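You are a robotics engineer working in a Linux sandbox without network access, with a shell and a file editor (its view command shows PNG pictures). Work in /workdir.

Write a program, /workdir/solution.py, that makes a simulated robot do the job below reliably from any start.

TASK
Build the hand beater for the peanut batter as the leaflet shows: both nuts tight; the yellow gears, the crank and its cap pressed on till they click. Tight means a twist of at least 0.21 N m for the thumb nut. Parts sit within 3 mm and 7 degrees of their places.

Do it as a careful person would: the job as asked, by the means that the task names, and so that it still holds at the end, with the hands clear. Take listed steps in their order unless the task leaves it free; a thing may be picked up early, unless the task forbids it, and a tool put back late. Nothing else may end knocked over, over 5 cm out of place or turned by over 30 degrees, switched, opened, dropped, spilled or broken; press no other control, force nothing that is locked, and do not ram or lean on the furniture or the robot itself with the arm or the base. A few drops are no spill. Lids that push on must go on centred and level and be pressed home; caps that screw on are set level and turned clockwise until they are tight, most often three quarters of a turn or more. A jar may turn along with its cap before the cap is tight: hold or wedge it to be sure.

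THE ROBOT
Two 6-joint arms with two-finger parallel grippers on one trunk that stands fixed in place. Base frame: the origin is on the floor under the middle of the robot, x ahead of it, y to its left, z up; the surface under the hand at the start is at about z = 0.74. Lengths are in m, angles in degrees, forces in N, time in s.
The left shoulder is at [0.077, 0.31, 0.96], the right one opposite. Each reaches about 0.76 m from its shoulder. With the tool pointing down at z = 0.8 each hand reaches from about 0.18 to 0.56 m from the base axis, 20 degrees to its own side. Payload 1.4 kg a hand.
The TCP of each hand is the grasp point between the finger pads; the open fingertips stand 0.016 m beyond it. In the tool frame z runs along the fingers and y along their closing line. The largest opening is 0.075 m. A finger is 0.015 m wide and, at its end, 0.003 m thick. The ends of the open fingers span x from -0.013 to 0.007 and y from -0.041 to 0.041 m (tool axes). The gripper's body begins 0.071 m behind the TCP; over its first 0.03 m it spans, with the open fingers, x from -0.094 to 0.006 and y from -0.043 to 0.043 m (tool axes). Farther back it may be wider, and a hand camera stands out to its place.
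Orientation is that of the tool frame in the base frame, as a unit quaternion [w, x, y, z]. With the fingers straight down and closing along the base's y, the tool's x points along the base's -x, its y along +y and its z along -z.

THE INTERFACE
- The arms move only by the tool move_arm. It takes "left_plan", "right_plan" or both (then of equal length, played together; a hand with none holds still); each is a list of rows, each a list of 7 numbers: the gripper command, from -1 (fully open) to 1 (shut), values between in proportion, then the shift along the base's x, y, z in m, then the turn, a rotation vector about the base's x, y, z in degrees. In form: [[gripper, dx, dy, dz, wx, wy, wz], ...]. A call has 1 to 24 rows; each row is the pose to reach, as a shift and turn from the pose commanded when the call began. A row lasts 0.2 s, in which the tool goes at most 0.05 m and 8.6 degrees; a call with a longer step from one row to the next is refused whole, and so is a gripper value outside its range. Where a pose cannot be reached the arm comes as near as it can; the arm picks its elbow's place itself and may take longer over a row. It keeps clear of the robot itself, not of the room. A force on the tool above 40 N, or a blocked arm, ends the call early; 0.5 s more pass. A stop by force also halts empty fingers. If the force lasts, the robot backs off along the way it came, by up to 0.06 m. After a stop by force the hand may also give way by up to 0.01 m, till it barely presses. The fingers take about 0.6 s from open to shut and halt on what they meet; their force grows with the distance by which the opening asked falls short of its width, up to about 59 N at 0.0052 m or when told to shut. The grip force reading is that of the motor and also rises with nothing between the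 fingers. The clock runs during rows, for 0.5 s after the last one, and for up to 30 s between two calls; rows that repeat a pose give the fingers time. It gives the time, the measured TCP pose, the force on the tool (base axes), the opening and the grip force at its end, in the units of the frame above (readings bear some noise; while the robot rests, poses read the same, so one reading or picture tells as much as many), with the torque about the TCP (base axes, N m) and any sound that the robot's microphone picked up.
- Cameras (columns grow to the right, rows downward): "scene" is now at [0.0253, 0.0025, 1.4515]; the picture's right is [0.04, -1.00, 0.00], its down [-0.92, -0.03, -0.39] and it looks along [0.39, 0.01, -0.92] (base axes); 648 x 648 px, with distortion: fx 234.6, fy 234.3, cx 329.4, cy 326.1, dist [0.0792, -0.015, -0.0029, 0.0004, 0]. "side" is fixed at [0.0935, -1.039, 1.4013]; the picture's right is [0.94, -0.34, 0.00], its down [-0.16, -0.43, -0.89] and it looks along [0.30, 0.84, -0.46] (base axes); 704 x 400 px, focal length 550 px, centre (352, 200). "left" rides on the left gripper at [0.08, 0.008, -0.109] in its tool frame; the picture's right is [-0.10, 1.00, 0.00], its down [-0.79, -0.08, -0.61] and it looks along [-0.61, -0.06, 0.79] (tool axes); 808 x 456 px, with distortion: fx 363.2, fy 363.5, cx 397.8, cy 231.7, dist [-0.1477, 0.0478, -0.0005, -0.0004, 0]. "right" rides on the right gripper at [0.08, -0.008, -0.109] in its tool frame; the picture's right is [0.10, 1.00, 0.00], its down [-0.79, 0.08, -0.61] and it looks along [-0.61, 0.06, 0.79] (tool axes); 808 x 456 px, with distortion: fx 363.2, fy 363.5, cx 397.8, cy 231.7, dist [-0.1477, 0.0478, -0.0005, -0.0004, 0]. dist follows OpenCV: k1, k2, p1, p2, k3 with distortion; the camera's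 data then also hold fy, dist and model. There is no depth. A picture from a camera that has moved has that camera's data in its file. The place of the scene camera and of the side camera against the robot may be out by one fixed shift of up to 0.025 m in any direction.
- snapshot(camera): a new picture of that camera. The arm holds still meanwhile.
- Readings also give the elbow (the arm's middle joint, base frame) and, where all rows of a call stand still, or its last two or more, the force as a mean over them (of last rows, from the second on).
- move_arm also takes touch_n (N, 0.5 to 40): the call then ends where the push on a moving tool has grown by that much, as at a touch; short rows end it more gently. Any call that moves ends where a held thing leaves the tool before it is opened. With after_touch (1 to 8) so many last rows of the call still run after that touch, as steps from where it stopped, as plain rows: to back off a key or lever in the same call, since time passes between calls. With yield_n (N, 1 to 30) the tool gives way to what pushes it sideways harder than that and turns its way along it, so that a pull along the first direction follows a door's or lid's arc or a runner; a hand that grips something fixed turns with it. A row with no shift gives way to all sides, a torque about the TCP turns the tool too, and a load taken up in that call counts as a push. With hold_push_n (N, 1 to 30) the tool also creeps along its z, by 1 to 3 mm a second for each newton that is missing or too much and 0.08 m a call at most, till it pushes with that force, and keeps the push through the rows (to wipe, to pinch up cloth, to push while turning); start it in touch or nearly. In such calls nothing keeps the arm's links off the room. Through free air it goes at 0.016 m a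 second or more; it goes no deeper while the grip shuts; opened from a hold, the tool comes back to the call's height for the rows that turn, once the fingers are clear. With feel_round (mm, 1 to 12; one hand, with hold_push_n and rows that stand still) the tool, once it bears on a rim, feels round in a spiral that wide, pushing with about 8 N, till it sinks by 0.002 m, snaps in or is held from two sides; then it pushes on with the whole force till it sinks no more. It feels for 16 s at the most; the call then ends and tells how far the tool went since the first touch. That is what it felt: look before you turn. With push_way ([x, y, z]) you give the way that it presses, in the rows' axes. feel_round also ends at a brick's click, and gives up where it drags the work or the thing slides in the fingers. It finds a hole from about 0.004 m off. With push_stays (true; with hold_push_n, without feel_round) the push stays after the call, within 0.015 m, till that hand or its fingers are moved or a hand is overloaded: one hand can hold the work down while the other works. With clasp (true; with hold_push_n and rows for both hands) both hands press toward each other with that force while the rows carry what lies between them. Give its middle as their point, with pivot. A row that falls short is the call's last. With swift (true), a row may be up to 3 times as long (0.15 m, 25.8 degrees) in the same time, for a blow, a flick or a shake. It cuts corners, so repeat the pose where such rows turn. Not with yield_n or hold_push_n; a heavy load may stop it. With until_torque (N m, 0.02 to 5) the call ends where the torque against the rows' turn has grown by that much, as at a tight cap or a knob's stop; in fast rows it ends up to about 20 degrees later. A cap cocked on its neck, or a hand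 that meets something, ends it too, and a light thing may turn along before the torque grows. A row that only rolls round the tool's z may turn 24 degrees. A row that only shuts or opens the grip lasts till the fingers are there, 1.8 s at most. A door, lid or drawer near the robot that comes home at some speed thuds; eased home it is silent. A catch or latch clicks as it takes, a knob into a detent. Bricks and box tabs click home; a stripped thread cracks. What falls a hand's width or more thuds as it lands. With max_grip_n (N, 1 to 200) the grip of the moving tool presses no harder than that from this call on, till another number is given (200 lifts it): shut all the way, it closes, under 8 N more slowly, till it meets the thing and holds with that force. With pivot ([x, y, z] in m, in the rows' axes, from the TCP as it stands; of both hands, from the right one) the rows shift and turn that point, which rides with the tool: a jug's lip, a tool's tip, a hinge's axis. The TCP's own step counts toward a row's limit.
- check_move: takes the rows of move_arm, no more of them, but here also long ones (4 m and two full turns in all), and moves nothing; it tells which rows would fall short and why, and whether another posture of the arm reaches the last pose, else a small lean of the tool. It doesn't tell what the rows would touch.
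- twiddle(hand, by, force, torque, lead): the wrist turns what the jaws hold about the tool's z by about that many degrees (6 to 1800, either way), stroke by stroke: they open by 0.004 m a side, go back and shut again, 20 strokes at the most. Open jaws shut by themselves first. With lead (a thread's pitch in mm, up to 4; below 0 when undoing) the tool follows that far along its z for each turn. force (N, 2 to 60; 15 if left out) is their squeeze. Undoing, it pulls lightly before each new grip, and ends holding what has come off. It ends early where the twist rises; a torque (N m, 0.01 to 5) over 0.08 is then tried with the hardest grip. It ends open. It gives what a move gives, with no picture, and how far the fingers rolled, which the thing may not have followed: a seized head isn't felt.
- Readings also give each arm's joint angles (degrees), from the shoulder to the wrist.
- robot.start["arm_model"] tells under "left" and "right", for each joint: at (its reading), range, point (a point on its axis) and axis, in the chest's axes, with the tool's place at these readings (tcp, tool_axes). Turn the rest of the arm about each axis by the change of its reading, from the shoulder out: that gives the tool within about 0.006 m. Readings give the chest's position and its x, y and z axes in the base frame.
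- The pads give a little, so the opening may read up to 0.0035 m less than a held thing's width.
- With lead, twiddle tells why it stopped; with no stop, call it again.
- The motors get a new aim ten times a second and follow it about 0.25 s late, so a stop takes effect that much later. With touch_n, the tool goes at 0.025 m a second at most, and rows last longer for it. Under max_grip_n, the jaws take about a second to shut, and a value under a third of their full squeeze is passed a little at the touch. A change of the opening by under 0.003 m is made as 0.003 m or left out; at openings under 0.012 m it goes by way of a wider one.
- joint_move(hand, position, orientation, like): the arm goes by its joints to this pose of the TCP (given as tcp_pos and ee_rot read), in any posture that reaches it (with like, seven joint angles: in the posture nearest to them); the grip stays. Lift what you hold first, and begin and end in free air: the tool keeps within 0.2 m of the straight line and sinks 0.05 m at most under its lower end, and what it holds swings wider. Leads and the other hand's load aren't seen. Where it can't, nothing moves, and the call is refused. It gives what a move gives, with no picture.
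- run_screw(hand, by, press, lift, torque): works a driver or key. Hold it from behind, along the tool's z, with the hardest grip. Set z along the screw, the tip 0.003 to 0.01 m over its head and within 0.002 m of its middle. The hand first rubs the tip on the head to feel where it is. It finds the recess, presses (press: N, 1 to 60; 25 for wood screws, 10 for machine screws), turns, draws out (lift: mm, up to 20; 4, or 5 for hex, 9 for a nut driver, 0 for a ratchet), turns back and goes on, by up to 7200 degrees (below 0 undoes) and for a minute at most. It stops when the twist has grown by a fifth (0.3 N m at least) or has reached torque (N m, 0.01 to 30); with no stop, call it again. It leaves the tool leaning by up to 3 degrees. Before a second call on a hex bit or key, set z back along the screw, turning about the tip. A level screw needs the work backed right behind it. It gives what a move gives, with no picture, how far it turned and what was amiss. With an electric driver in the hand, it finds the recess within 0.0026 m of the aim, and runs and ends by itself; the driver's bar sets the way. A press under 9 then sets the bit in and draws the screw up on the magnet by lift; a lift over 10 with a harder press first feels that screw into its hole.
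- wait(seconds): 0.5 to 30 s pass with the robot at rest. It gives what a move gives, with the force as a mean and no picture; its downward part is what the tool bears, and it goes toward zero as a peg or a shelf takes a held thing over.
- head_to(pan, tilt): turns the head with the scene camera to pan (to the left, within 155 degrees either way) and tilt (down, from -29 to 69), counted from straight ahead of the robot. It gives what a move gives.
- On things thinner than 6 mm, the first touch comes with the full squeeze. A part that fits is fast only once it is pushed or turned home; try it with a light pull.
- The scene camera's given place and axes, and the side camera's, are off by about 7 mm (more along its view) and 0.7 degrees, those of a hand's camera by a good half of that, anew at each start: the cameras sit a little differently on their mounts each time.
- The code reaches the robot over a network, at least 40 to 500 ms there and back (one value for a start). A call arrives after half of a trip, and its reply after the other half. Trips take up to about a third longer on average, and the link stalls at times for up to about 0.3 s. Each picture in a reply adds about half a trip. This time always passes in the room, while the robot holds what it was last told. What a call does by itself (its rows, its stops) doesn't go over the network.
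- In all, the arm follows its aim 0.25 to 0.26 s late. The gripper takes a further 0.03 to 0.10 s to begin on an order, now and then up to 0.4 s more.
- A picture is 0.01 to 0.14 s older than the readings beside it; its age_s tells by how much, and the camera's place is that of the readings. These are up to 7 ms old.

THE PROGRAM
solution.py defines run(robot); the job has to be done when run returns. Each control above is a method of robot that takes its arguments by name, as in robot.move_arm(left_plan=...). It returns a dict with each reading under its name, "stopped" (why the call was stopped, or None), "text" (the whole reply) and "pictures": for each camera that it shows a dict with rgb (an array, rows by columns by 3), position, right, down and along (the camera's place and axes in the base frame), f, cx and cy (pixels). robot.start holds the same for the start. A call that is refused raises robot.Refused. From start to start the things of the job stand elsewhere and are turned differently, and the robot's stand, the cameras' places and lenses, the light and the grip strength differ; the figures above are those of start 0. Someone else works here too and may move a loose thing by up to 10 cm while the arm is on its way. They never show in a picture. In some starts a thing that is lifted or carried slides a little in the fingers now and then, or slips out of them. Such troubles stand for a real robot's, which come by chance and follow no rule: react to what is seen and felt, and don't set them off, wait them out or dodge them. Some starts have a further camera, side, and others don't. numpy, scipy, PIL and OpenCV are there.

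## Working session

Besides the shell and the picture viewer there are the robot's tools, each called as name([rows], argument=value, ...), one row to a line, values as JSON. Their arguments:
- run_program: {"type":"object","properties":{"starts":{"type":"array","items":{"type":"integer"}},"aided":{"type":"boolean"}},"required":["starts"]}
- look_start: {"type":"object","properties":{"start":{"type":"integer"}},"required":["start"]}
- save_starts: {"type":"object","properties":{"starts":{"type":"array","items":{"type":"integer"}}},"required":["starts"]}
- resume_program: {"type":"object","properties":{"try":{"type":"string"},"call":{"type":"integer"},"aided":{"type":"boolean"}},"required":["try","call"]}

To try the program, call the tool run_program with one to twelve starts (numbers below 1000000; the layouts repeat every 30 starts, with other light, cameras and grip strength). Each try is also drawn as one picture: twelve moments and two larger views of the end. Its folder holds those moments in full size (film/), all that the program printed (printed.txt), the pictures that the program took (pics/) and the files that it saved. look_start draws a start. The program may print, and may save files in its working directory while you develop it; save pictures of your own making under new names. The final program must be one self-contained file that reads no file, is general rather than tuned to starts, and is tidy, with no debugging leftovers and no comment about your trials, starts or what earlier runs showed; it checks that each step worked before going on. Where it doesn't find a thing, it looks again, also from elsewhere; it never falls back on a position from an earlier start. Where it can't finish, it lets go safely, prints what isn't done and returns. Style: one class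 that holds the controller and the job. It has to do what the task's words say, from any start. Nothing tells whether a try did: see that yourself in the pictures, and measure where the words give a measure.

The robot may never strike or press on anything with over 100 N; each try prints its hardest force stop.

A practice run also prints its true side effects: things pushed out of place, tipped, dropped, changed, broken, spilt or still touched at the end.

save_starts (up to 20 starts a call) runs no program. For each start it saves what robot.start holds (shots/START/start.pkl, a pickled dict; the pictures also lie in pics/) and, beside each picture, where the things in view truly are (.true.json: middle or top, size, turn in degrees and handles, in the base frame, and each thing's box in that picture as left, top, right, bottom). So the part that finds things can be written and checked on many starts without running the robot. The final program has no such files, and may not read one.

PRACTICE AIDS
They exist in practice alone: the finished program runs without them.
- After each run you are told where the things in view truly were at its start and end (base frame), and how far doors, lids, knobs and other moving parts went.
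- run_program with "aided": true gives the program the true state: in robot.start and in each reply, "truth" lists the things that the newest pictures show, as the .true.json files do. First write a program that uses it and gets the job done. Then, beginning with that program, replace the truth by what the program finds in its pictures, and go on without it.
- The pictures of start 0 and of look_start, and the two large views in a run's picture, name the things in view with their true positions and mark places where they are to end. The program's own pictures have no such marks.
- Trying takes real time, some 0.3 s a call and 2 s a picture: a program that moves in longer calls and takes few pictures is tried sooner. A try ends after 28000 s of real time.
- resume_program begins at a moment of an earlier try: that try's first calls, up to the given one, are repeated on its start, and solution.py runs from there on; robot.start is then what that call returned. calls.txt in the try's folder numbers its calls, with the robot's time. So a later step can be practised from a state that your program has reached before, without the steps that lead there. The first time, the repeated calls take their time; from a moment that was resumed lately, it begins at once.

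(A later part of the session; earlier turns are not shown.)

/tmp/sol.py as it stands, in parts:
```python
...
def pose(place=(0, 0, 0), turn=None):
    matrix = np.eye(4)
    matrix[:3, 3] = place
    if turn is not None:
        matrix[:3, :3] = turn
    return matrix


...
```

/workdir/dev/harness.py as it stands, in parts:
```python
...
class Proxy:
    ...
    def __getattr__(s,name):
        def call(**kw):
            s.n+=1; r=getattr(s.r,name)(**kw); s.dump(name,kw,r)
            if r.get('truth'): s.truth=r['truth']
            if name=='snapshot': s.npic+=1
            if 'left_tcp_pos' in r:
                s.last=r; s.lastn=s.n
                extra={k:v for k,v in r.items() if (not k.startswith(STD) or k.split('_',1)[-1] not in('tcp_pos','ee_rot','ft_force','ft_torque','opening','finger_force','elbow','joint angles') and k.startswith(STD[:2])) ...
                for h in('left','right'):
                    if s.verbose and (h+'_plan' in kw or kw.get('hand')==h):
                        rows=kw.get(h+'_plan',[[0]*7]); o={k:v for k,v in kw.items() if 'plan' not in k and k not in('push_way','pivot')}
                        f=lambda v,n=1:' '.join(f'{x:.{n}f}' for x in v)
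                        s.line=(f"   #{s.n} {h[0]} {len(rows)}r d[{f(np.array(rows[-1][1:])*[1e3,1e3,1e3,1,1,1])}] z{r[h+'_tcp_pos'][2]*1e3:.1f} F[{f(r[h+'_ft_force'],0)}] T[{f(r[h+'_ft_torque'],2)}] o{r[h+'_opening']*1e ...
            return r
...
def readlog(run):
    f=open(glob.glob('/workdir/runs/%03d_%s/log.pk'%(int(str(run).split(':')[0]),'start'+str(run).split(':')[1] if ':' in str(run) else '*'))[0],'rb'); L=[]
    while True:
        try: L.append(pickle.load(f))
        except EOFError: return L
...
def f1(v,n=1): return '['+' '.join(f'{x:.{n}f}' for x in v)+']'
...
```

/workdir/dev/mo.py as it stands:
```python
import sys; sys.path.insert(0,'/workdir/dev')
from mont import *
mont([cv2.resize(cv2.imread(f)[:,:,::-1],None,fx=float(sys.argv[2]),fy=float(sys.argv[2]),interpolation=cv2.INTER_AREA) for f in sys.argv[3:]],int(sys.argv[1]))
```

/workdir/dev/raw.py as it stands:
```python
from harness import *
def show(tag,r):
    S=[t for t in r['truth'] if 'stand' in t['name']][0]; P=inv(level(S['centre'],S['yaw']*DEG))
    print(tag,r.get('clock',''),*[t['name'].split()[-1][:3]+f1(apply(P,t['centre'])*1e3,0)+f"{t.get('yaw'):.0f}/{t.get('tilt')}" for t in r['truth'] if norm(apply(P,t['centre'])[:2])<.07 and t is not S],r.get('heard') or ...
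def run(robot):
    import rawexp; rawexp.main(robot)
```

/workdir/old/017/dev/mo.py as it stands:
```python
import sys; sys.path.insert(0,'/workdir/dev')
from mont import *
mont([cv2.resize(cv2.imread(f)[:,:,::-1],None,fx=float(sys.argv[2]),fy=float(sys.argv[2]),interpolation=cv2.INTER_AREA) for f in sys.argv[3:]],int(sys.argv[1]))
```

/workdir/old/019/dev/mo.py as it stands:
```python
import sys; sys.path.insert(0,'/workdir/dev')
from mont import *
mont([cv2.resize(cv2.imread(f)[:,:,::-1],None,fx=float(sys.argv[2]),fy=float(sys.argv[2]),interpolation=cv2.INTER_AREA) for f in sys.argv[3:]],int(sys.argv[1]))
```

resume_program(try="019_start53", call=196, aided=true)

```text
start 53: the program ran to its end; ended at 337 s after 9 calls; force stops 0; side effects: beat pinion1 is still touched; picture: runs/020_start53/film.png
truly, at the start (base frame, m): beater stand middle [0.498, 0.076, 0.808], turned -108.0 degrees; beater bowl middle [0.426, 0.379, 0.778], turned -91.0 degrees; gear deck middle [0.605, -0.19, 0.771], turned -90.0 degrees; spacer sleeve middle [0.519, 0.272, 0.781], turned -91.0 degrees; beater whisk middle [0.61, 0.336, 0.795], turned -91.0 degrees; spacer sleeve middle [0.459, 0.273, 0.781], turned -91.0 degrees; beater whisk middle [0.609, 0.271, 0.795], turned -91.0 degrees; large gear middle [0.462, -0.125, 0.778], turned -90.0 degrees; gear bridge middle [0.53, -0.19, 0.767], turned -90.0 degrees; small gear middle [0.387, -0.115, 0.758], turned -90.0 degrees; thumb nut middle [0.387, -0.255, 0.755], turned -90.0 degrees; small gear middle [0.387, -0.185, 0.758], turned -90.0 degrees; thumb nut middle [0.387, -0.315, 0.755], turned -90.0 degrees; beater crank middle [0.462, -0.233, 0.767], turned -90.0 degrees; hub cap middle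 [0.462, -0.315, 0.755], turned -90.0 degrees; whisk tray middle [0.501, 0.373, 0.778], turned -91.0 degrees
truly, at the end (base frame, m): beater stand middle [0.498, 0.076, 0.808], turned -108.0 degrees; beater bowl middle [0.498, 0.076, 0.782], turned -136.0 degrees; gear deck middle [0.498, 0.075, 0.831], turned -108.0 degrees; spacer sleeve middle [0.522, 0.152, 0.785], turned -104.0 degrees; beater whisk middle [0.486, 0.039, 0.805], turned -121.0 degrees; spacer sleeve middle [0.473, 0.0, 0.785], turned -107.0 degrees; beater whisk middle [0.51, 0.112, 0.805], turned -119.0 degrees; large gear middle [0.462, -0.125, 0.778], turned -90.0 degrees; gear bridge middle [0.53, -0.19, 0.767], turned -90.0 degrees; small gear middle [0.387, -0.115, 0.758], turned -90.0 degrees; thumb nut middle [0.387, -0.255, 0.755], turned -90.0 degrees; small gear middle [0.51, 0.112, 0.847], turned -47.0 degrees; thumb nut middle [0.387, -0.315, 0.755], turned -90.0 degrees; beater crank middle [0.462, -0.233, 0.767], turned -90.0 degrees; hub cap middle [0.462, -0.315, 0.755], turned -90.0 degrees; whisk tray middle [0.5, 0.373, 0.778], turned -91.0 degrees
start 326.4 bow[0 0 -26]-136/0 dec[1 0 23]-108/0 whi[39 -1 -3]-121/0 whi[-36 -0 -3]-120/0 gea[-35 -1 40]-47/1  [-1 -2 -0]
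wait 331.0 bow[0 0 -26]-136/0 dec[1 0 23]-108/0 whi[39 -1 -3]-121/0 whi[-36 -0 -3]-120/0 gea[-35 -1 40]-47/1  [-2 -3 1]
row 331.8 bow[0 0 -26]-136/0 dec[1 0 23]-108/0 whi[39 0 -3]-121/0 whi[-36 -0 -3]-120/0 gea[-37 -0 39]-48/1  [4 4 2]
row 332.6 bow[0 0 -26]-136/0 dec[1 0 23]-108/0 whi[39 0 -3]-121/0 whi[-36 -0 -3]-120/0 gea[-37 -0 39]-48/0  [-6 -6 0]
row 333.4 bow[0 0 -26]-136/0 dec[1 0 23]-108/0 whi[39 0 -3]-121/0 whi[-37 -0 -3]-119/0 gea[-38 -1 39]-48/0  [-3 -2 0]
row 334.2 bow[0 0 -26]-136/0 dec[1 0 23]-108/0 whi[39 0 -3]-121/0 whi[-38 0 -3]-119/0 gea[-38 0 39]-48/1  [-2 -1 -0]
row 335.0 bow[0 0 -26]-136/0 dec[1 0 23]-108/0 whi[39 0 -3]-121/0 whi[-38 0 -3]-119/0 gea[-38 0 39]-47/1  [-6 -4 -0]
row 335.8 bow[0 0 -26]-136/0 dec[0 0 23]-108/0 whi[39 0 -3]-121/0 whi[-38 0 -3]-119/0 gea[-39 -0 39]-47/1  [1 1 3]
row 336.6 bow[0 0 -26]-136/0 dec[1 0 23]-108/0 whi[39 0 -3]-121/0 whi[-38 0 -3]-119/0 gea[-38 0 39]-47/1  [2 2 3]
row 337.4 bow[0 0 -26]-136/0 dec[1 0 23]-108/0 whi[39 0 -3]-121/0 whi[-38 0 -3]-119/0 gea[-38 0 39]-47/1  [2 2 2]
```

```bash
cd /workdir && cat > dev/rawexp.py <<'EOF'
from raw import *
def main(robot):
    L=readlog('19:53'); show('start',robot.start)
    end=np.array(L[197][1]['right_plan'])[-1,1:]; last=np.zeros(6)
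    for rad in (4,7,11):
      for k in range(8):
        a=(k*135+0)*DEG; yaw=-108*DEG
        row=end*.6+np.r_[np.cos(a+yaw),np.sin(a+yaw),0,0,0,0]*rad*MM
        r=robot.move_arm(right_plan=[[1,*((row-last)*s).tolist()] for s in (.25,.5,.75,1,1)]); last=row
        show(f'{rad} {k*135%360}',r)
        if max(t['tilt'] for t in r['truth'] if 'whisk' in t['name'])>10: return
EOF
```

```text
(no output)
```

resume_program(try="019_start53", call=196, aided=true)

```text
start 53: the program ran to its end; ended at 365 s after 24 calls; force stops 0; side effects: beat pinion1 is still touched; picture: runs/021_start53/film.png
truly, at the start (base frame, m): beater stand middle [0.498, 0.076, 0.808], turned -108.0 degrees; beater bowl middle [0.426, 0.379, 0.778], turned -91.0 degrees; gear deck middle [0.605, -0.19, 0.771], turned -90.0 degrees; spacer sleeve middle [0.519, 0.272, 0.781], turned -91.0 degrees; beater whisk middle [0.61, 0.336, 0.795], turned -91.0 degrees; spacer sleeve middle [0.459, 0.273, 0.781], turned -91.0 degrees; beater whisk middle [0.609, 0.271, 0.795], turned -91.0 degrees; large gear middle [0.462, -0.125, 0.778], turned -90.0 degrees; gear bridge middle [0.53, -0.19, 0.767], turned -90.0 degrees; small gear middle [0.387, -0.115, 0.758], turned -90.0 degrees; thumb nut middle [0.387, -0.255, 0.755], turned -90.0 degrees; small gear middle [0.387, -0.185, 0.758], turned -90.0 degrees; thumb nut middle [0.387, -0.315, 0.755], turned -90.0 degrees; beater crank middle [0.462, -0.233, 0.767], turned -90.0 degrees; hub cap middle [0.462, -0.315, 0.755], turned -90.0 degrees; whisk tray middle [0.501, 0.373, 0.778], turned -91.0 degrees
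truly, at the end (base frame, m): beater stand middle [0.498, 0.076, 0.808], turned -108.0 degrees; beater bowl middle [0.498, 0.076, 0.782], turned -136.0 degrees; gear deck middle [0.498, 0.077, 0.831], turned -108.0 degrees; spacer sleeve middle [0.522, 0.153, 0.785], turned -104.0 degrees; beater whisk middle [0.486, 0.041, 0.805], turned -124.0 degrees; spacer sleeve middle [0.473, 0.0, 0.785], turned -109.0 degrees; beater whisk middle [0.511, 0.113, 0.805], turned -125.0 degrees; large gear middle [0.462, -0.125, 0.778], turned -90.0 degrees; gear bridge middle [0.53, -0.19, 0.767], turned -90.0 degrees; small gear middle [0.387, -0.115, 0.758], turned -90.0 degrees; thumb nut middle [0.387, -0.255, 0.755], turned -90.0 degrees; small gear middle [0.511, 0.114, 0.848], turned -48.0 degrees; thumb nut middle [0.387, -0.315, 0.755], turned -90.0 degrees; beater crank middle [0.462, -0.233, 0.767], turned -90.0 degrees; hub cap middle [0.462, -0.315, 0.755], turned -90.0 degrees; whisk tray middle [0.5, 0.373, 0.778], turned -91.0 degrees
36/0 dec[0 0 23]-108/0 whi[36 -1 -3]-115/0 whi[-38 0 -3]-120/0 gea[-38 -1 39]-47/0  [-2 0 1]
4 180 334.4 bow[0 0 -26]-136/0 dec[0 0 23]-108/0 whi[36 -1 -3]-115/0 whi[-38 0 -3]-120/0 gea[-39 -0 39]-47/1  [-4 -3 1]
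4 315 336.0 bow[0 0 -26]-136/0 dec[0 0 23]-108/0 whi[36 -1 -3]-115/0 whi[-38 0 -3]-120/0 gea[-38 -1 39]-47/1  [7 6 3]
4 90 337.5 bow[0 0 -26]-136/0 dec[0 0 23]-108/0 whi[36 -1 -3]-115/0 whi[-37 -0 -3]-120/0 gea[-38 -1 39]-47/0  [-3 -2 1]
4 225 339.1 bow[0 0 -26]-136/0 dec[-1 -0 23]-108/0 whi[36 -1 -3]-115/0 whi[-38 -1 -3]-120/0 gea[-38 -1 39]-48/0  [1 1 2]
7 0 340.7 bow[0 0 -26]-136/0 dec[-1 -0 23]-108/0 whi[36 -1 -3]-115/0 whi[-38 -1 -3]-120/0 gea[-36 -1 39]-47/1  [-7 -5 1]
7 135 342.3 bow[0 0 -26]-136/0 dec[-1 -0 23]-108/0 whi[36 -1 -3]-115/0 whi[-39 1 -3]-120/1 gea[-40 2 40]-47/1  [-0 -2 1]
7 270 343.9 bow[0 0 -26]-136/0 dec[0 0 23]-108/0 whi[36 -1 -3]-115/0 whi[-39 -1 -3]-119/0 gea[-38 -2 39]-47/1  [-1 -1 1]
7 45 345.4 bow[0 0 -26]-136/0 dec[0 0 23]-108/0 whi[36 -1 -3]-115/0 whi[-37 -0 -3]-121/0 gea[-37 -0 39]-47/0  [-3 -2 -1]
7 180 347.0 bow[0 0 -26]-136/0 dec[-1 -0 23]-108/0 whi[36 -1 -3]-115/0 whi[-39 1 -3]-120/0 gea[-40 1 39]-47/1  [-4 -4 0]
7 315 348.6 bow[0 0 -26]-136/0 dec[0 0 23]-108/0 whi[36 -1 -3]-115/0 whi[-38 -1 -3]-120/0 gea[-36 -1 39]-47/1  [4 3 3]
7 90 350.2 bow[0 0 -26]-136/0 dec[0 0 23]-108/0 whi[36 -1 -3]-115/0 whi[-38 1 -3]-119/0 gea[-39 1 40]-47/1  [-4 -3 2]
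7 225 351.8 bow[0 0 -26]-136/0 dec[-1 -0 23]-108/0 whi[36 -1 -3]-115/0 whi[-39 1 -3]-119/0 gea[-39 1 39]-48/0  [1 -1 2]
11 0 353.4 bow[0 0 -26]-136/0 dec[0 -1 23]-108/0 whi[37 -1 -3]-115/0 whi[-36 -1 -3]-119/1 gea[-35 -2 40]-47/1  [4 4 2]
11 135 355.0 bow[0 0 -26]-136/0 dec[-1 -0 23]-108/1 whi[36 0 -3]-115/1 whi[-39 1 -3]-119/1 gea[-40 2 40]-47/2  [-4 -4 2]
11 270 356.6 bow[0 0 -26]-136/0 dec[-1 -1 23]-108/1 whi[36 -1 -3]-115/1 whi[-38 -2 -3]-119/1 gea[-38 -3 39]-48/1  [5 2 2]
11 45 358.1 bow[0 0 -26]-136/0 dec[1 0 23]-108/1 whi[37 -1 -3]-115/1 whi[-36 -0 -3]-122/1 gea[-36 -0 40]-47/0  [-8 -5 -0]
11 180 359.7 bow[0 0 -26]-136/0 dec[-0 1 23]-108/1 whi[36 0 -3]-115/1 whi[-38 1 -3]-123/2 gea[-40 2 40]-48/2  [-8 -8 1]
11 315 361.3 bow[0 0 -26]-136/0 dec[1 -1 23]-108/0 whi[37 -2 -3]-115/0 whi[-36 -1 -3]-124/1 gea[-35 -2 40]-48/1  [4 3 1]
11 90 362.9 bow[0 0 -26]-136/0 dec[-0 1 23]-108/1 whi[37 0 -3]-115/1 whi[-37 2 -3]-124/1 gea[-38 2 40]-47/1  [-15 -11 1]
11 225 364.5 bow[0 0 -26]-136/0 dec[-1 -0 23]-108/0 whi[37 -1 -3]-124/0 whi[-39 1 -3]-125/1 gea[-40 1 40]-48/1  [3 2 3]
```

```bash
cd /workdir && cat > dev/rawexp.py <<'EOF'
from raw import *
def main(robot):
    L=readlog('19:53'); rng=np.random.default_rng(1); prev=robot.start
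    end=np.array(L[197][1]['right_plan'])[-1,1:]; last=np.zeros(6)
    near=lambda r:min((t for t in r['truth'] if 'whisk' in t['name'] and 'tray' not in t['name']),key=lambda t:t['centre'][1])
    for k in range(140):
        a=rng.uniform(0,6.28); rad=rng.uniform(2,8); yaw=-108*DEG
        row=end*.6+np.r_[np.cos(a+yaw),np.sin(a+yaw),0,0,0,0]*rad*MM
        r=robot.move_arm(right_plan=[[1,*((row-last)*s).tolist()] for s in (.33,.66,1,1)]); last=row
        p,q=near(prev),near(r)
        if abs(p['yaw']-q['yaw'])>2 or q['tilt']>4: show(f'  before',prev); show(f'{k+1} r{rad:.0f} a{a/DEG:.0f}',r)
        prev=r
        if q['tilt']>10: return
EOF
```

```text
(no output)
```

resume_program(try="019_start53", call=196, aided=true)

```text
start 53: the program ran to its end; ended at 521 s after 140 calls; force stops 0; side effects: beat pinion1 is still touched; picture: runs/022_start53/film.png
truly, at the start (base frame, m): beater stand middle [0.498, 0.076, 0.808], turned -108.0 degrees; beater bowl middle [0.426, 0.379, 0.778], turned -91.0 degrees; gear deck middle [0.605, -0.19, 0.771], turned -90.0 degrees; spacer sleeve middle [0.519, 0.272, 0.781], turned -91.0 degrees; beater whisk middle [0.61, 0.336, 0.795], turned -91.0 degrees; spacer sleeve middle [0.459, 0.273, 0.781], turned -91.0 degrees; beater whisk middle [0.609, 0.271, 0.795], turned -91.0 degrees; large gear middle [0.462, -0.125, 0.778], turned -90.0 degrees; gear bridge middle [0.53, -0.19, 0.767], turned -90.0 degrees; small gear middle [0.387, -0.115, 0.758], turned -90.0 degrees; thumb nut middle [0.387, -0.255, 0.755], turned -90.0 degrees; small gear middle [0.387, -0.185, 0.758], turned -90.0 degrees; thumb nut middle [0.387, -0.315, 0.755], turned -90.0 degrees; beater crank middle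 [0.462, -0.233, 0.767], turned -90.0 degrees; hub cap middle [0.462, -0.315, 0.755], turned -90.0 degrees; whisk tray middle [0.501, 0.373, 0.778], turned -91.0 degrees
truly, at the end (base frame, m): beater stand middle [0.498, 0.076, 0.808], turned -108.0 degrees; beater bowl middle [0.498, 0.076, 0.782], turned -136.0 degrees; gear deck middle [0.498, 0.076, 0.831], turned -108.0 degrees; spacer sleeve middle [0.523, 0.153, 0.785], turned -104.0 degrees; beater whisk middle [0.486, 0.041, 0.805], turned -116.0 degrees; spacer sleeve middle [0.473, 0.0, 0.785], turned -106.0 degrees; beater whisk middle [0.509, 0.111, 0.805], turned -119.0 degrees; large gear middle [0.462, -0.125, 0.778], turned -90.0 degrees; gear bridge middle [0.53, -0.19, 0.767], turned -90.0 degrees; small gear middle [0.387, -0.115, 0.758], turned -90.0 degrees; thumb nut middle [0.387, -0.255, 0.755], turned -90.0 degrees; small gear middle [0.509, 0.111, 0.847], turned -47.0 degrees; thumb nut middle [0.387, -0.315, 0.755], turned -90.0 degrees; beater crank middle [0.462, -0.233, 0.767], turned -90.0 degrees; hub cap middle [0.462, -0.315, 0.755], turned -90.0 degrees; whisk tray middle [0.5, 0.373, 0.778], turned -91.0 degrees
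  before 334.8 bow[0 0 -26]-136/0 dec[1 0 23]-108/0 whi[39 0 -3]-121/0 whi[-38 0 -3]-120/0 gea[-38 -1 39]-47/0  [3 1 2]
7 r7 a119 336.1 bow[0 0 -26]-136/0 dec[-1 1 23]-108/0 whi[37 -1 -3]-116/0 whi[-39 1 -3]-120/0 gea[-40 2 40]-47/1  [-4 -2 2]
```

```bash
cd /workdir && diff -rq src old/019 | head; grep -n "plan\|Setback\|CK\|out of reach" runs/019_start47/out.txt | cut -c1-170 | sed -n 17,60p; grep -n -B8 "Setback" runs/019_start56/out.txt | cut -c1-170 | tail -22
```

```text
Only in src: a_math.py
Only in src: b_solids.py
Only in src: c_vision.py
Only in src: d_shapes.py
Only in old/019: dev
Only in src: e_arm.py
Only in src: f_parts.py
Only in src: g_model.py
Only in src: h_seeing.py
Only in src: i_motion.py
354:   plan blue gear right 1.37 [35.  0. 15. 50.]
390:== CK 5 call 260 clock 542.4 pics 98
391:   plan bridge right -1.16 [ 30. -17.  90. 104.]
474:Setback: the bridge does not go on
496:   plan bridge right -1.08 [ 25. -17.  90. 104.]
580:Setback: the bridge does not go on
596:   plan bridge right -1.13 [ 25. -17.  89. 104.]
677:Setback: the bridge does not go on
694:   plan bridge right -1.12 [ 25. -17.  89. 104.]
778:Setback: the bridge does not go on
795:   plan bridge right -1.16 [ 25. -17.  90. 104.]
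809:Setback: the right hand does not get to its place
810:   plan bridge right -1.14 [ 25. -17.  89. 104.]
870:== CK 4 call 592 clock 1291.6 pics 192
871:   plan nut right 0.57 [40.  0. -1. 45.]
908:== CK 4 call 619 clock 1346.7 pics 202
1016:== CK 3 call 702 clock 1563.3 pics 208
1017:   plan nut right 0.85 [25.  0. -0. 30.]
1052:== CK 3 call 727 clock 1613.9 pics 218
1201:   #841 r 2r d[0.0 0.0 0.0 0.0 0.0 0.0] z886.0 F[0 0 0] T[-0.01 -0.01 0.00] o39.7/0 lag[0.0 0.0 0.0 0.0 0.0 0.0]  {'right hand out of reach, approached as far as the
1203:== CK 2 call 843 clock 1882.9 pics 225
1204:   plan crank right 1.02 [35.  0. 15. 29.]
1245:   #872 r 10r d[7.3 4.1 55.9 2.0 -2.1 -0.3] z935.8 F[-4 -2 1] T[0.05 -0.14 -0.04] o30.7/0 lag[0.0 0.0 0.0 0.0 0.0 0.0] {'swift': False} {'right hand out of reach, ap
1249:== CK 1 call 875 clock 1946.2 pics 235
1250:   plan cap right 0.39 [35.  0.  0. 45.]
1289:== CK 0 call 902 clock 2001.2 pics 245
380-  >246 off blue gear [-1.2 1.2 47.5 7.1 -1.5 -2.2] true-est [-11.5 -10.4 14.6] yaw -69.0/-70 tilt 2 z [147 210] 
381-   #247 r 6r d[3.5 3.2 -21.7 -3.4 -2.6 2.4] z922.2 F[-2 -3 -1] T[0.06 0.01 -0.01] o12.9/51 lag[0.0 -0.3 2.3 0.2 0.2 -0.4] {'swift': False} 
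382-   #248 r 3r d[-1.6 -0.8 -6.8 -0.2 1.2 -0.5] z912.0 F[6 5 1] T[-0.08 0.00 0.02] o12.9/50 lag[1.6 -0.2 -1.1 -0.4 0.1 0.0] {'swift': False} 
383-   #249 r 2r d[-1.1 -0.9 -2.5 0.8 -0.1 -0.4] z910.0 F[-14 -11 -5] T[0.07 -0.11 0.01] o12.9/50 lag[-0.8 -2.1 -0.6 -0.5 -0.2 -0.1] {'swift': False} 
384-   #250 r 3r d[-0.3 0.1 -4.5 0.4 1.2 -0.6] z908.2 F[-0 0 -1] T[-0.02 -0.06 -0.01] o12.9/50 lag[1.4 -0.2 2.1 -0.3 -0.6 -0.2] {'swift': False} 
385-   #251 r 2r d[0.0 -1.6 -2.5 0.3 0.2 -0.2] z898.5 F[-5 -4 -2] T[-0.01 -0.10 -0.01] o12.9/50 lag[-1.7 -1.6 -5.1 -0.9 0.3 -0.2] {'swift': False} 
386-   #252 r 3r d[0.5 0.1 1.6 -0.8 1.2 -0.1] z909.1 F[7 6 3] T[-0.08 0.06 0.00] o12.9/50 lag[0.5 0.8 3.9 0.1 -0.5 -0.1] {'swift': False} 
387-   #253 r 2r d[-0.8 -0.7 -4.8 0.6 -0.1 -0.3] z892.4 F[-5 -4 -3] T[0.00 -0.02 0.00] o12.9/50 lag[-3.6 -2.1 -7.9 -1.4 1.1 0.0] {'swift': False} 
388:Setback: the right hand does not get to its place
--
528-  >351 free 0.67 bridge [0.1 0.5 0.1 -0.1 0.5 -0.0] true-est [-11.4 -7.9 -0.8] yaw -69.0/-68 tilt 0 z [86 124] 
529-== CK 4 call 352 clock 678.8 pics 122
530-   plan nut right 0.6 [40.  0.  1. 45.]
531-   #353 r 24r d[-139.3 -311.7 -81.1 0.0 19.6 -111.6] z825.5 F[1 0 3] T[-0.04 0.12 0.06] o43.9/0 lag[1.6 1.4 2.6 0.2 -0.1 0.2] {'swift': False} 
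532-   #354 r 2r d[-0.2 -0.0 -20.3 -0.0 0.0 -0.0] z804.9 F[1 0 5] T[-0.04 0.16 0.09] o43.9/0 lag[1.4 1.5 2.4 0.0 0.0 0.2] {'swift': False} 
533-   #355 fit right 0.60/0.60 sta61 bri72 blu50 yel64 dec64 bow65 sle75 nut1 whi52
534-  >355 confirm 0.01 true-est [-8.5 49.6 -0.4] yaw -90.0/-89 tilt 0 z [8 22] 
535-  > forget nut true-est [-8.5 49.6 -0.4] yaw -90.0/-89 tilt 0 z [8 22] 
536:Setback: the nut is no longer where it was seen
```

```bash
cd /workdir && diff -rq src old/019/src; sed -n '391,446p' runs/019_start47/out.txt | cut -c1-165 | sed "s/{'swift': False}//"; echo; sed -n '838,870p' runs/019_start47/out.txt | grep ">" | cut -c1-165; sed -n '362,380p' runs/019_start56/out.txt | cut -c1-165| sed "s/{'swift': False}//"
```

```text
   plan bridge right -1.16 [ 30. -17.  90. 104.]
   #261 r 16r d[25.9 -271.1 -81.8 -9.9 -16.8 38.0] z839.0 F[2 0 1] T[0.03 0.05 0.02] o45.4/0 lag[2.2 0.8 3.1 -0.1 -0.2 -0.1]  
   #262 fit right 0.55/0.55 sta58 blu40 yel34 yel21 dec70 bow56 sle49 whi46
  >262 confirm 0.77 true-est [-6.5 6.0 -0.2] yaw -90.0/-90 tilt 0 z [8 46] 
   #263 r 5r d[-1.9 -2.9 -33.2 -0.3 0.4 -0.0] z806.9 F[2 0 2] T[0.00 0.03 -0.07] o45.4/0 lag[1.0 1.4 4.2 0.2 -0.0 -0.2]  
   #264 fit right 0.53/0.54 sta50 blu53 yel30 dec64 bow61 sle47 whi42
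  >264 confirm 0.71 true-est [-6.5 5.8 -0.2] yaw -90.0/-90 tilt 0 z [8 46] 
   #265 r 5r d[-0.2 -1.7 -18.5 -0.3 0.2 -0.0] z787.9 F[-1 0 1] T[0.03 0.03 -0.03] o45.4/0 lag[1.4 0.4 3.7 0.0 -0.0 -0.2]  
   #266 r 2r d[-0.5 -0.0 -1.3 -0.1 0.1 0.1] z786.4 F[0 1 1] T[0.04 0.05 -0.02] o45.4/0 lag[2.2 0.5 3.5 0.1 -0.2 -0.2]  
   #267 r 2r d[-0.6 0.0 -0.7 -0.1 0.1 0.1] z784.8 F[-2 0 1] T[0.04 0.01 0.03] o45.4/0 lag[1.4 0.2 2.7 0.1 -0.1 0.1]  
   #268 fit right 0.52/0.54 sta45 dec57 bow59 sle47
  >268 confirm 0.62 true-est [-6.2 6.0 -0.2] yaw -90.0/-90 tilt 0 z [8 46] 
   #269 r 2r d[0.0 0.0 0.0 0.0 0.0 0.0] z785.0 F[-3 0 0] T[0.02 -0.08 -0.03] o28.2/54 lag[1.9 -0.0 2.9 0.1 -0.1 0.1]  
   #270 r 4r d[0.6 -0.1 25.4 0.0 -0.1 0.1] z797.0 F[-1 0 -2] T[0.02 -0.02 0.01] o28.2/54 lag[-6.6 -1.2 -10.5 -0.1 2.2 -0.0]  
   #271 fit right 0.54/0.54 sta53 bri64 yel17 dec62 bow73 sle46 whi42
  >271 held bridge [-0.4 1.8 -0.4 0.0 -0.2 0.5] true-est [-5.9 6.3 -0.3] yaw -90.0/-91 tilt 2 z [19 59] 
   watch 0 0.35
   #272 l 7r d[-52.1 -76.6 49.4 -2.4 3.4 30.6] z1018.9 F[0 2 -2] T[-0.03 0.03 -0.01] o74.6/0 lag[0.6 1.4 -1.2 -0.3 0.1 -0.4]  
   #273 r 18r d[-12.5 262.5 133.1 -0.3 -0.7 15.0] z931.0 F[-10 -7 -4] T[0.08 -0.07 0.04] o27.8/54 lag[-3.3 -2.8 -9.5 -1.1 1.8 -0.1]  
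   #274 fit right 0.60/0.60 bri58 dec75 bow71
   #275 fit left 0.58/0.59 sta63 bri71 blu45 yel45 yel46 dec74 bow62 sle68 sle63 whi41 whi56
  >275 off bridge [-0.2 -5.5 66.4 -1.4 0.6 -0.1] true-est [-7.7 5.9 -1.1] yaw -75.0/-76 tilt 1 z [150 192] 
   #276 r 4r d[-0.1 1.9 -10.4 0.7 -0.2 0.0] z917.6 F[3 2 -1] T[-0.05 0.02 0.03] o27.8/54 lag[-2.2 -4.5 -12.5 -1.4 1.5 -0.2]  
   #277 r 2r d[-0.5 1.7 2.8 0.4 -0.1 0.1] z921.1 F[-4 -4 -4] T[-0.01 -0.08 -0.01] o27.8/54 lag[-1.3 -5.2 -11.8 -1.6 1.5 -0.4]  
   #278 r 2r d[-0.9 1.7 1.4 0.3 -0.0 0.2] z923.1 F[4 2 -1] T[-0.03 0.01 0.05] o27.8/54 lag[-1.1 -4.8 -11.2 -1.6 1.5 -0.3]  
   #279 r 2r d[-0.4 0.6 0.6 0.2 -0.0 0.1] z923.3 F[-2 -0 -3] T[0.01 -0.04 0.02] o27.8/54 lag[-0.7 -5.0 -11.6 -1.8 1.5 -0.4]  
   #280 fit right 0.58/0.58 bri55 yel31 dec75 bow71 whi14
   #281 fit left 0.59/0.58 sta64 bri69 blu46 yel46 yel45 dec74 bow63 sle70 sle59 whi43 whi52
  >281 off bridge [0.6 -1.1 58.4 -0.4 0.2 -0.1] true-est [-8.4 6.0 -1.1] yaw -75.0/-76 tilt 0 z [144 183] 
   #282 r 2r d[-0.6 0.2 -3.4 0.2 -0.1 0.1] z917.2 F[4 2 -1] T[-0.09 0.04 0.00] o27.8/54 lag[-1.8 -5.3 -14.3 -1.8 2.0 -0.2]  
   #283 r 11r d[-6.1 -6.0 -22.0 -2.0 2.2 -0.4] z910.2 F[-2 -2 -2] T[0.05 -0.02 0.00] o27.8/54 lag[4.2 0.3 0.7 -0.0 -0.7 -0.0]  
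  >283 entry bridge [-0.7 -1.7 45.5 -0.5 0.1 -0.2] 
   #284 r 13r d[1.7 2.5 -43.5 0.8 -1.0 0.2] z869.1 F[1 -0 1] T[-0.06 0.00 -0.01] o27.8/54 lag[2.9 -1.1 3.1 -0.1 -0.2 -0.1]  
  >284 down bridge [-0.1 -0.2 4.6 0.3 -0.4 -0.0] 
   #285 r 18r d[-2.8 -2.9 -3.0 -0.9 0.9 -0.2] z868.8 F[-3 -2 -0] T[0.09 -0.05 0.00] o27.8/54 lag[5.1 1.8 5.8 0.7 -1.2 -0.1]  
  >285 stirred bridge [-0.6 -0.5 4.3 0.2 -0.5 -0.2] 
   #286 r 8r d[2.9 3.0 2.8 0.8 -1.0 0.2] z869.4 F[8 4 -1] T[-0.07 0.11 0.05] o27.8/54 lag[1.9 -0.3 3.5 -0.0 -0.3 -0.1]  
  >286 down bridge [-0.9 0.6 4.9 0.4 -0.5 -0.1] 
   #287 r 15r d[4.7 3.9 71.9 1.3 -1.4 0.2] z930.6 F[-7 -4 -3] T[0.03 -0.03 -0.02] o27.8/54 lag[-1.8 -4.7 -7.2 -1.4 1.2 -0.3]  
   #288 fit right 0.59/0.59 bri55 yel43 dec79 bow70 whi14
   #289 fit left 0.58/0.59 sta60 bri73 blu47 yel46 yel46 dec74 bow64 sle79 sle62 whi38 whi49
  >289 off bridge [-0.4 0.6 65.9 0.3 -0.3 -0.0] true-est [-8.1 5.5 -0.6] yaw -75.0/-76 tilt 1 z [152 191] 
   #290 r 2r d[0.5 -0.4 -4.9 -0.0 -0.1 -0.0] z926.9 F[-10 -5 -4] T[-0.03 -0.03 -0.07] o27.8/54 lag[-1.1 -5.4 -6.0 -1.4 1.4 -0.4]  
   #291 r 2r d[0.7 -0.9 -2.5 -0.1 0.1 -0.1] z922.3 F[2 1 0] T[-0.05 0.02 -0.05] o27.8/54 lag[-2.0 -3.9 -8.1 -1.3 1.4 -0.2]  
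   #292 r 11r d[-6.5 -6.3 -24.1 -2.2 2.4 -0.3] z905.3 F[2 1 -1] T[-0.01 0.06 -0.05] o27.8/54 lag[3.8 0.5 -1.0 0.1 -0.6 -0.0]  
  >292 entry bridge [-1.2 -1.6 40.6 -0.5 0.3 -0.1] 
   #293 r 13r d[1.8 2.3 -43.5 0.8 -1.0 0.1] z868.8 F[3 2 2] T[-0.05 0.08 0.00] o27.8/54 lag[2.4 -0.6 6.0 0.3 -0.5 -0.2]  
  >293 down bridge [-0.4 0.4 4.4 0.5 -0.5 -0.1] 
   #294 r 18r d[-2.9 -3.0 -3.2 -0.9 0.9 -0.2] z868.5 F[-2 -1 1] T[0.00 -0.02 -0.01] o27.8/54 lag[4.6 2.4 8.9 0.9 -1.1 0.0]  
  >294 stirred bridge [-1.0 -0.2 4.0 0.3 -0.2 -0.1] 
   #295 r 8r d[2.7 3.2 3.1 0.8 -1.0 0.2] z868.7 F[-4 -3 2] T[-0.01 0.00 -0.02] o27.8/54 lag[1.6 -0.1 6.0 0.2 -0.5 0.1]  
  >295 down bridge [-0.7 -0.0 4.3 0.4 -0.6 0.1] 
   #296 r 15r d[4.3 4.5 71.9 1.3 -1.4 0.3] z929.7 F[-2 -1 -1] T[0.01 -0.04 -0.04] o27.8/54 lag[-1.4 -4.2 -4.9 -1.1 1.1 -0.2]  
   #297 fit right 0.58/0.58 bri56 yel46 dec82 bow70 whi10
   #298 fit left 0.60/0.59 sta62 bri73 blu47 yel47 yel45 dec74 bow66 sle81 sle59 whi42 whi54
  >298 off bridge [0.0 1.0 64.7 0.2 -0.3 0.1] true-est [-7.6 6.0 -0.4] yaw -75.0/-75 tilt 1 z [150 189] 

  >572 off bridge [-0.2 -1.5 73.8 -0.8 0.4 0.4] true-est [-9.2 5.4 -0.4] yaw -75.0/-75 tilt 1 z [159 199] 
  >576 off bridge [0.4 -0.5 58.5 -0.4 0.1 0.2] true-est [-8.6 5.6 -0.1] yaw -75.0/-75 tilt 1 z [144 183] 
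  >579 entry bridge [-0.7 -1.4 40.3 -0.3 0.3 -0.2] 
  >580 down bridge [0.9 -0.5 3.8 0.4 -0.7 -0.1] 
  >581 stirred bridge [-0.1 -1.0 3.7 0.1 -0.3 -0.2] 
  >582 down bridge [0.1 -0.5 4.0 0.3 -0.4 -0.3] 
  >585 off bridge [1.0 1.4 61.8 0.5 -0.1 -0.1] true-est [-9.2 6.0 -0.4] yaw -75.0/-76 tilt 1 z [147 187] 
  >587 entry bridge [-1.1 -0.9 42.7 -0.3 0.4 -0.1] 
  >588 down bridge [0.5 -0.1 3.1 0.3 -0.5 -0.1] 
  >591 free 0.69 bridge [-0.6 -0.0 -0.2 0.2 0.1 0.0] true-est [-8.7 6.3 -0.4] yaw -75.0/-76 tilt 0 z [86 124] 
  >235 confirm 0.63 true-est [-12.6 -6.2 -0.7] yaw -90.0/-89 tilt 0 z [8 69] 
   #236 r 4r d[-1.0 -2.2 -30.3 0.0 0.1 -0.0] z803.8 F[1 1 3] T[-0.05 0.14 0.00] o31.7/0 lag[0.1 0.1 2.2 -0.2 -0.3 -0.4]  
   #237 fit right 0.67/0.67 sta57 yel68 dec76 bow60 sle53 sle66 whi56 whi38
  >237 confirm 0.63 true-est [-12.4 -6.4 -0.7] yaw -90.0/-90 tilt 0 z [8 69] 
   #238 r 5r d[-0.4 -0.2 -16.7 0.0 0.1 0.1] z785.6 F[4 1 -2] T[0.03 -0.07 -0.01] o31.7/0 lag[-0.5 -0.1 0.9 -0.3 -0.1 -0.2]  
   #239 fit right 0.64/0.64 sta56 yel68 dec67 bow62 sle68 whi49
  >239 confirm 0.61 true-est [-12.4 -6.5 -0.8] yaw -90.0/-90 tilt 0 z [8 69] 
   #240 r 2r d[0.0 0.0 0.0 0.0 0.0 0.0] z785.4 F[-1 0 0] T[-0.03 0.02 -0.02] o12.9/50 lag[-0.3 -0.5 0.8 -0.3 -0.1 -0.3]  
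   #241 r 4r d[-0.0 -0.3 24.7 -0.1 -0.0 -0.1] z804.2 F[2 1 -3] T[0.00 -0.05 0.00] o12.9/50 lag[-2.5 -1.3 -5.0 -0.3 0.5 -0.2]  
   #242 fit right 0.66/0.66 sta58 blu59 yel65 yel62 dec76 bow65 sle68 sle70 whi61 whi59
  >242 held blue gear [-0.0 -0.1 -0.0 -0.0 -0.0 -0.1] true-est [-12.6 -6.4 -0.7] yaw -90.0/-89 tilt 1 z [26 87] 
   watch -30 0.31
   #243 l 7r d[-62.5 -22.9 -4.0 -0.0 0.6 29.9] z958.9 F[-1 1 -2] T[-0.04 -0.04 -0.10] o74.9/0 lag[1.2 0.8 -1.1 -0.1 -0.0 -0.0]  
   #244 r 16r d[50.9 193.8 133.0 0.9 -0.4 21.6] z930.7 F[10 8 3] T[-0.12 0.12 -0.05] o12.9/50 lag[-3.5 -4.0 -11.4 -1.4 1.9 -0.7]  
   #245 fit right 0.23/0.29 JOLT sta13 blu60 yel1 yel1 dec7 bow16 whi3 fin6
   tried stand right 0.28 0.12 [657 114 740] true-est [-149.7 -40.8 -0.5] yaw -69.0/-135 t cpu111
   tried stand right 0.26 0.15 [715 36 740] true-est [-207.8 36.7 -0.7] yaw -69.0/-175 ti cpu111
   #246 fit left 0.57/0.57 sta64 blu10 yel51 yel57 dec69 bow75 sle57 whi53 whi44 fin10
  >246 off blue gear [-1.2 1.2 47.5 7.1 -1.5 -2.2] true-est [-11.5 -10.4 14.6] yaw -69.0/-70 tilt 2 z [147 210] 
```

```bash
cd /workdir && python dev/mo.py 2 0.45 runs/019_start56/o/245.jpg runs/019_start56/o/246.jpg; sed -n '389,412p' runs/019_start56/out.txt | cut -c1-165| sed "s/{'swift': False}//"; cd dev; python - <<'EOF'
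from harness import *
L=readlog('19:56')
for i in (241,244,247,248,249,250,251,252,253):
    r=L[i][2]; print(i,r['right_joint angles'],r['right_tcp_pos'],[t['centre'] for t in r['truth'] if 'large' in t['name']])
for i in(245,246):
    r=L[i][2]; p=list(r['pictures'].values())[0]; print(p['age_s'],p['position'],[t['centre'] for t in r['truth'] if 'large' in t['name']])
print(np.array(L[244][1]['right_plan'])[-5:,1:]*[1e3,1e3,1e3,1,1,1])
EOF
```

```text
   #254 r 4r d[-2.0 -1.1 19.5 0.6 -0.8 0.1] z911.7 F[-10 -8 -4] T[0.08 -0.06 -0.01] o12.9/50 lag[-1.1 -1.8 -8.2 -0.7 0.5 -0.2]  
   #255 r 12r d[-46.6 -191.7 28.2 -0.4 -0.4 -21.9] z946.8 F[3 1 0] T[0.00 0.02 0.01] o12.9/50 lag[-1.0 0.6 -1.3 -0.2 0.5 0.1]  
   #256 fit right 0.63/0.63 sta60 blu58 yel58 yel62 dec71 bow65 sle62 whi53 whi51
   #257 fit left 0.62/0.62 sta62 blu47 yel56 yel56 dec73 bow74 whi30 whi48
  >257 off blue gear [0.3 0.6 160.8 -1.3 0.6 0.6] true-est [-11.9 -5.7 -0.5] yaw -89.0/-89 tilt 1 z [168 230] 
   #258 r 24r d[-0.9 0.2 -116.7 1.5 -0.5 -0.5] z833.2 F[-0 -1 1] T[-0.03 0.02 -0.01] o12.9/50 lag[0.2 -0.4 1.9 -0.6 0.2 0.0]  
   #259 r 4r d[-0.1 -0.1 -14.9 0.1 -0.1 -0.1] z818.2 F[0 0 0] T[-0.08 -0.01 -0.01] o12.9/51 lag[-0.3 0.3 1.8 -0.4 0.0 -0.2]  
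   #260 r 2r d[-0.6 -0.7 -2.0 -0.0 0.1 0.0] z816.2 F[0 1 1] T[-0.04 0.04 0.02] o12.9/50 lag[-0.6 0.4 1.9 -0.3 -0.1 -0.2]  
   #261 fit right 0.66/0.66 sta58 blu59 yel63 yel53 dec77 bow63 sle70 sle64 whi65 whi64
   #262 fit left 0.63/0.63 sta62 blu53 yel57 yel56 dec75 bow76 whi39 whi44
  >262 off blue gear [0.2 0.8 30.6 0.2 -0.4 -0.0] true-est [-12.3 -6.2 -0.4] yaw -90.0/-90 tilt 0 z [38 100] 
   #263 r 3r d[0.0 -0.2 -5.4 -0.0 0.3 -0.0] z811.2 F[-1 -1 1] T[-0.03 0.02 0.02] o12.9/50 lag[-0.5 0.5 2.3 -0.2 -0.5 -0.2]  
   #264 r 10r d[-6.4 -2.9 -31.0 -0.7 1.7 -0.0] z785.4 F[-1 -0 3] T[0.03 0.02 0.03] o12.9/50 lag[6.2 2.8 7.5 0.4 -1.4 -0.2]  
  >264 down blue gear [0.6 -0.1 -0.4 0.1 0.1 -0.1] 
   #265 r 9r d[7.1 2.5 46.7 0.7 -1.3 -0.1] z820.5 F[-1 1 -1] T[0.01 -0.03 -0.03] o23.9/0 lag[-1.0 -0.6 -4.1 -0.2 0.3 -0.2]  
   plan blue gear right 1.38 [35.  0. 30. 52.]
   #266 r 10r d[0.3 0.1 4.5 -0.1 -0.3 0.2] z832.5 F[0 0 1] T[-0.02 0.07 -0.01] o31.9/0 lag[0.8 0.4 3.4 0.4 -0.3 -0.3]  
   #267 fit right 0.66/0.66 sta59 yel54 yel56 dec74 bow64 sle65 whi59 whi52
  >267 confirm 0.61 true-est [-12.1 -6.3 -0.8] yaw -90.0/-90 tilt 0 z [8 69] 
   #268 r 4r d[-1.1 1.0 -29.4 -0.4 0.1 0.2] z803.2 F[-0 -0 2] T[0.02 0.06 0.02] o31.9/0 lag[0.7 0.1 3.5 0.3 -0.2 -0.2]  
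   #269 fit right 0.67/0.67 sta57 yel66 dec76 bow62 sle56 sle64 whi62 whi53
  >269 confirm 0.63 true-est [-11.9 -6.4 -0.9] yaw -90.0/-90 tilt 0 z [8 69] 
   #270 r 5r d[-0.7 0.6 -17.0 -0.2 -0.0 0.0] z786.8 F[0 0 0] T[0.01 0.04 -0.02] o31.9/0 lag[2.0 0.8 4.2 0.3 -0.2 -0.0]  
   #271 r 2r d[-0.8 -0.0 -0.6 -0.1 0.0 -0.1] z785.1 F[0 0 1] T[0.03 0.04 0.00] o31.9/0 lag[0.5 0.1 3.1 0.3 -0.1 0.0]  
241 [21.8, 29.1, 0.0, 113.5, 6.4, 85.3, -8.9] [0.4583, -0.1334, 0.8042] [[0.459, -0.126, 0.796]]
244 [37.2, 60.7, 0.0, 26.5, 63.2, 81.6, -13.5] [0.5082, 0.0576, 0.9307] [[0.517, 0.076, 0.952]]
247 [38.3, 59.8, 0.0, 31.0, 57.9, 84.2, -17.0] [0.515, 0.0644, 0.9222] [[0.511, 0.073, 0.911]]
248 [38.2, 62.1, 0.0, 28.2, 59.7, 84.2, -16.8] [0.5149, 0.0637, 0.912] [[0.51, 0.072, 0.901]]
249 [38.2, 57.1, 0.0, 38.6, 53.6, 84.2, -16.3] [0.5114, 0.0609, 0.91] [[0.504, 0.068, 0.893]]
250 [38.0, 58.7, 0.0, 35.9, 54.8, 83.7, -15.4] [0.5133, 0.0629, 0.9082] [[0.509, 0.074, 0.898]]
251 [37.8, 58.1, 0.0, 39.0, 53.3, 83.2, -15.0] [0.5102, 0.0599, 0.8985] [[0.506, 0.071, 0.888]]
252 [37.7, 62.2, 0.0, 28.7, 59.9, 82.7, -15.1] [0.5129, 0.0624, 0.9091] [[0.508, 0.074, 0.899]]
253 [37.7, 60.7, 0.0, 34.9, 56.7, 82.8, -14.7] [0.508, 0.0588, 0.8924] [[0.502, 0.069, 0.88]]
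0.041 [ 0.44 -0.05  0.99] [[0.516, 0.076, 0.947]]
0.05 [0.27 0.21 0.98] [[0.504, 0.067, 0.919]]
[[ 37.99 145.09 140.02   0.61  -0.21  16.2 ]
 [ 44.52 169.51 140.13   1.22  -1.17  18.89]
 [ 51.05 193.93 140.24   1.84  -2.13  21.58]
 [ 50.88 193.84 132.98   0.88  -0.35  21.59]
 [ 50.88 193.84 132.98   0.88  -0.35  21.59]]
```

View /workdir/v/m.png

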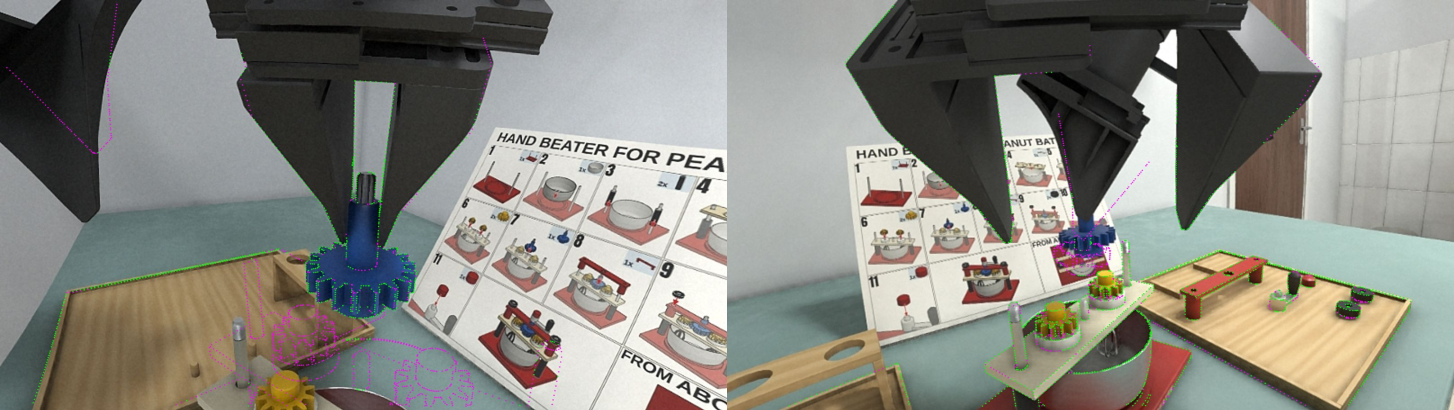

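```bash
cd /workdir/dev; cat > osc.py <<'EOF'
from harness import *
R=[]
for run in sys.argv[1:]:
    L=readlog(run)
    for i,(n,kw,r) in enumerate(L[:-1]):
        if n!='move_arm' or L[i+1][0]!='snapshot': continue
        h='left' if 'left_plan' in kw else 'right'
        if L[i+1][1]['camera']!=h: continue
        p=L[i+1][2]['pictures'][h]
        T=pose(r[h+'_tcp_pos'],Rotation.from_quat(np.roll(r[h+'_ee_rot'],-1)).as_matrix())
        d=(np.array(p['position'])-(T@MOUNTS[h])[:3,3])*1e3
        tt=max([min([norm(np.subtract(t['centre'],u['centre'])) for u in r['truth'] if u['name']==t['name']] or [0])*1e3 for t in L[i+1][2]['truth'] if norm(t['centre']-T[:3,3])<.07] or [0])
        rows=np.array(kw[h+'_plan'])
        R.append((run,i,h,r[h+'_joint angles'][3],norm(d),tt,len(rows),r[h+'_joint angles']))
for lo,hi in((0,30),(30,35),(35,40),(40,45),(45,50),(50,60),(60,80),(80,180)):
    S=np.array([x[4:6] for x in R if lo<=x[3]<hi]); print(lo,hi,len(S),*( (np.percentile(S,[50,90,100],axis=0).T) if len(S) else ''))
for x in sorted(R,key=lambda x:-x[4]-x[5])[:14]: print(*x[:4],f1(x[4:6]),*x[6:])
EOF
python osc.py 19:39 19:40 19:42 19:47 19:53 19:56
```

```text
0 30 9 [1.59 4.13 9.23] [ 1.41  8.5  10.49]
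30 35 11 [1.31 2.98 3.1 ] [0.   4.58 6.16]
35 40 37 [1.19 1.87 3.69] [0.   0.   6.16]
40 45 52 [1.13 1.45 1.89] [0. 0. 1.]
45 50 26 [1.   1.34 1.62] [0.  0.5 1. ]
50 60 52 [0.88 1.29 1.57] [0. 0. 1.]
60 80 119 [0.68 1.37 1.9 ] [0. 0. 1.]
80 180 318 [0.94 1.32 1.81] [0.   0.   1.41]
19:56 212 right 20.7 [9.2 7.0] 18 [35.0, 65.0, 0.0, 20.7, 69.0, 90.2, -2.1]
19:56 342 right 24.0 [0.5 10.5] 15 [29.8, 66.1, 0.0, 24.0, 70.0, 47.1, -82.5]
19:47 48 left 37.0 [3.7 6.2] 18 [30.4, 50.6, 0.0, 37.0, 61.3, 75.1, -24.2]
19:56 180 right 25.3 [1.8 8.0] 18 [41.0, 63.7, 0.0, 25.3, 60.2, 84.7, -9.5]
19:56 306 right 31.8 [3.0 6.2] 18 [29.1, 59.7, 0.0, 31.8, 65.9, 47.2, -82.6]
19:56 244 right 26.5 [2.9 5.1] 16 [37.2, 60.7, 0.0, 26.5, 63.2, 81.6, -13.5]
19:56 277 right 30.1 [3.1 4.6] 16 [37.3, 58.2, 0.0, 30.1, 60.4, 81.7, -13.8]
19:56 49 left 30.1 [2.0 2.4] 18 [30.9, 54.7, 0.0, 30.1, 64.7, 82.7, -7.2]
19:39 254 right 32.5 [2.0 1.4] 16 [38.4, 54.7, 0.0, 32.5, 63.3, 95.5, 13.5]
19:47 270 right 96.7 [1.8 1.4] 4 [5.7, 39.8, 0.0, 96.7, 26.1, 59.4, -85.3]
19:42 233 right 22.2 [1.6 1.4] 16 [37.5, 60.6, 0.0, 22.2, 70.5, 83.6, -12.1]
19:56 219 right 45.9 [1.6 1.0] 2 [35.7, 56.1, 0.0, 45.9, 49.6, 89.8, -2.7]
19:56 485 right 37.4 [2.5 0.0] 18 [31.4, 56.2, 0.0, 37.4, 58.9, 90.9, 0.1]
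19:39 163 left 60.9 [1.5 1.0] 12 [28.1, 33.6, 0.0, 60.9, 58.2, 96.7, 12.2]
```

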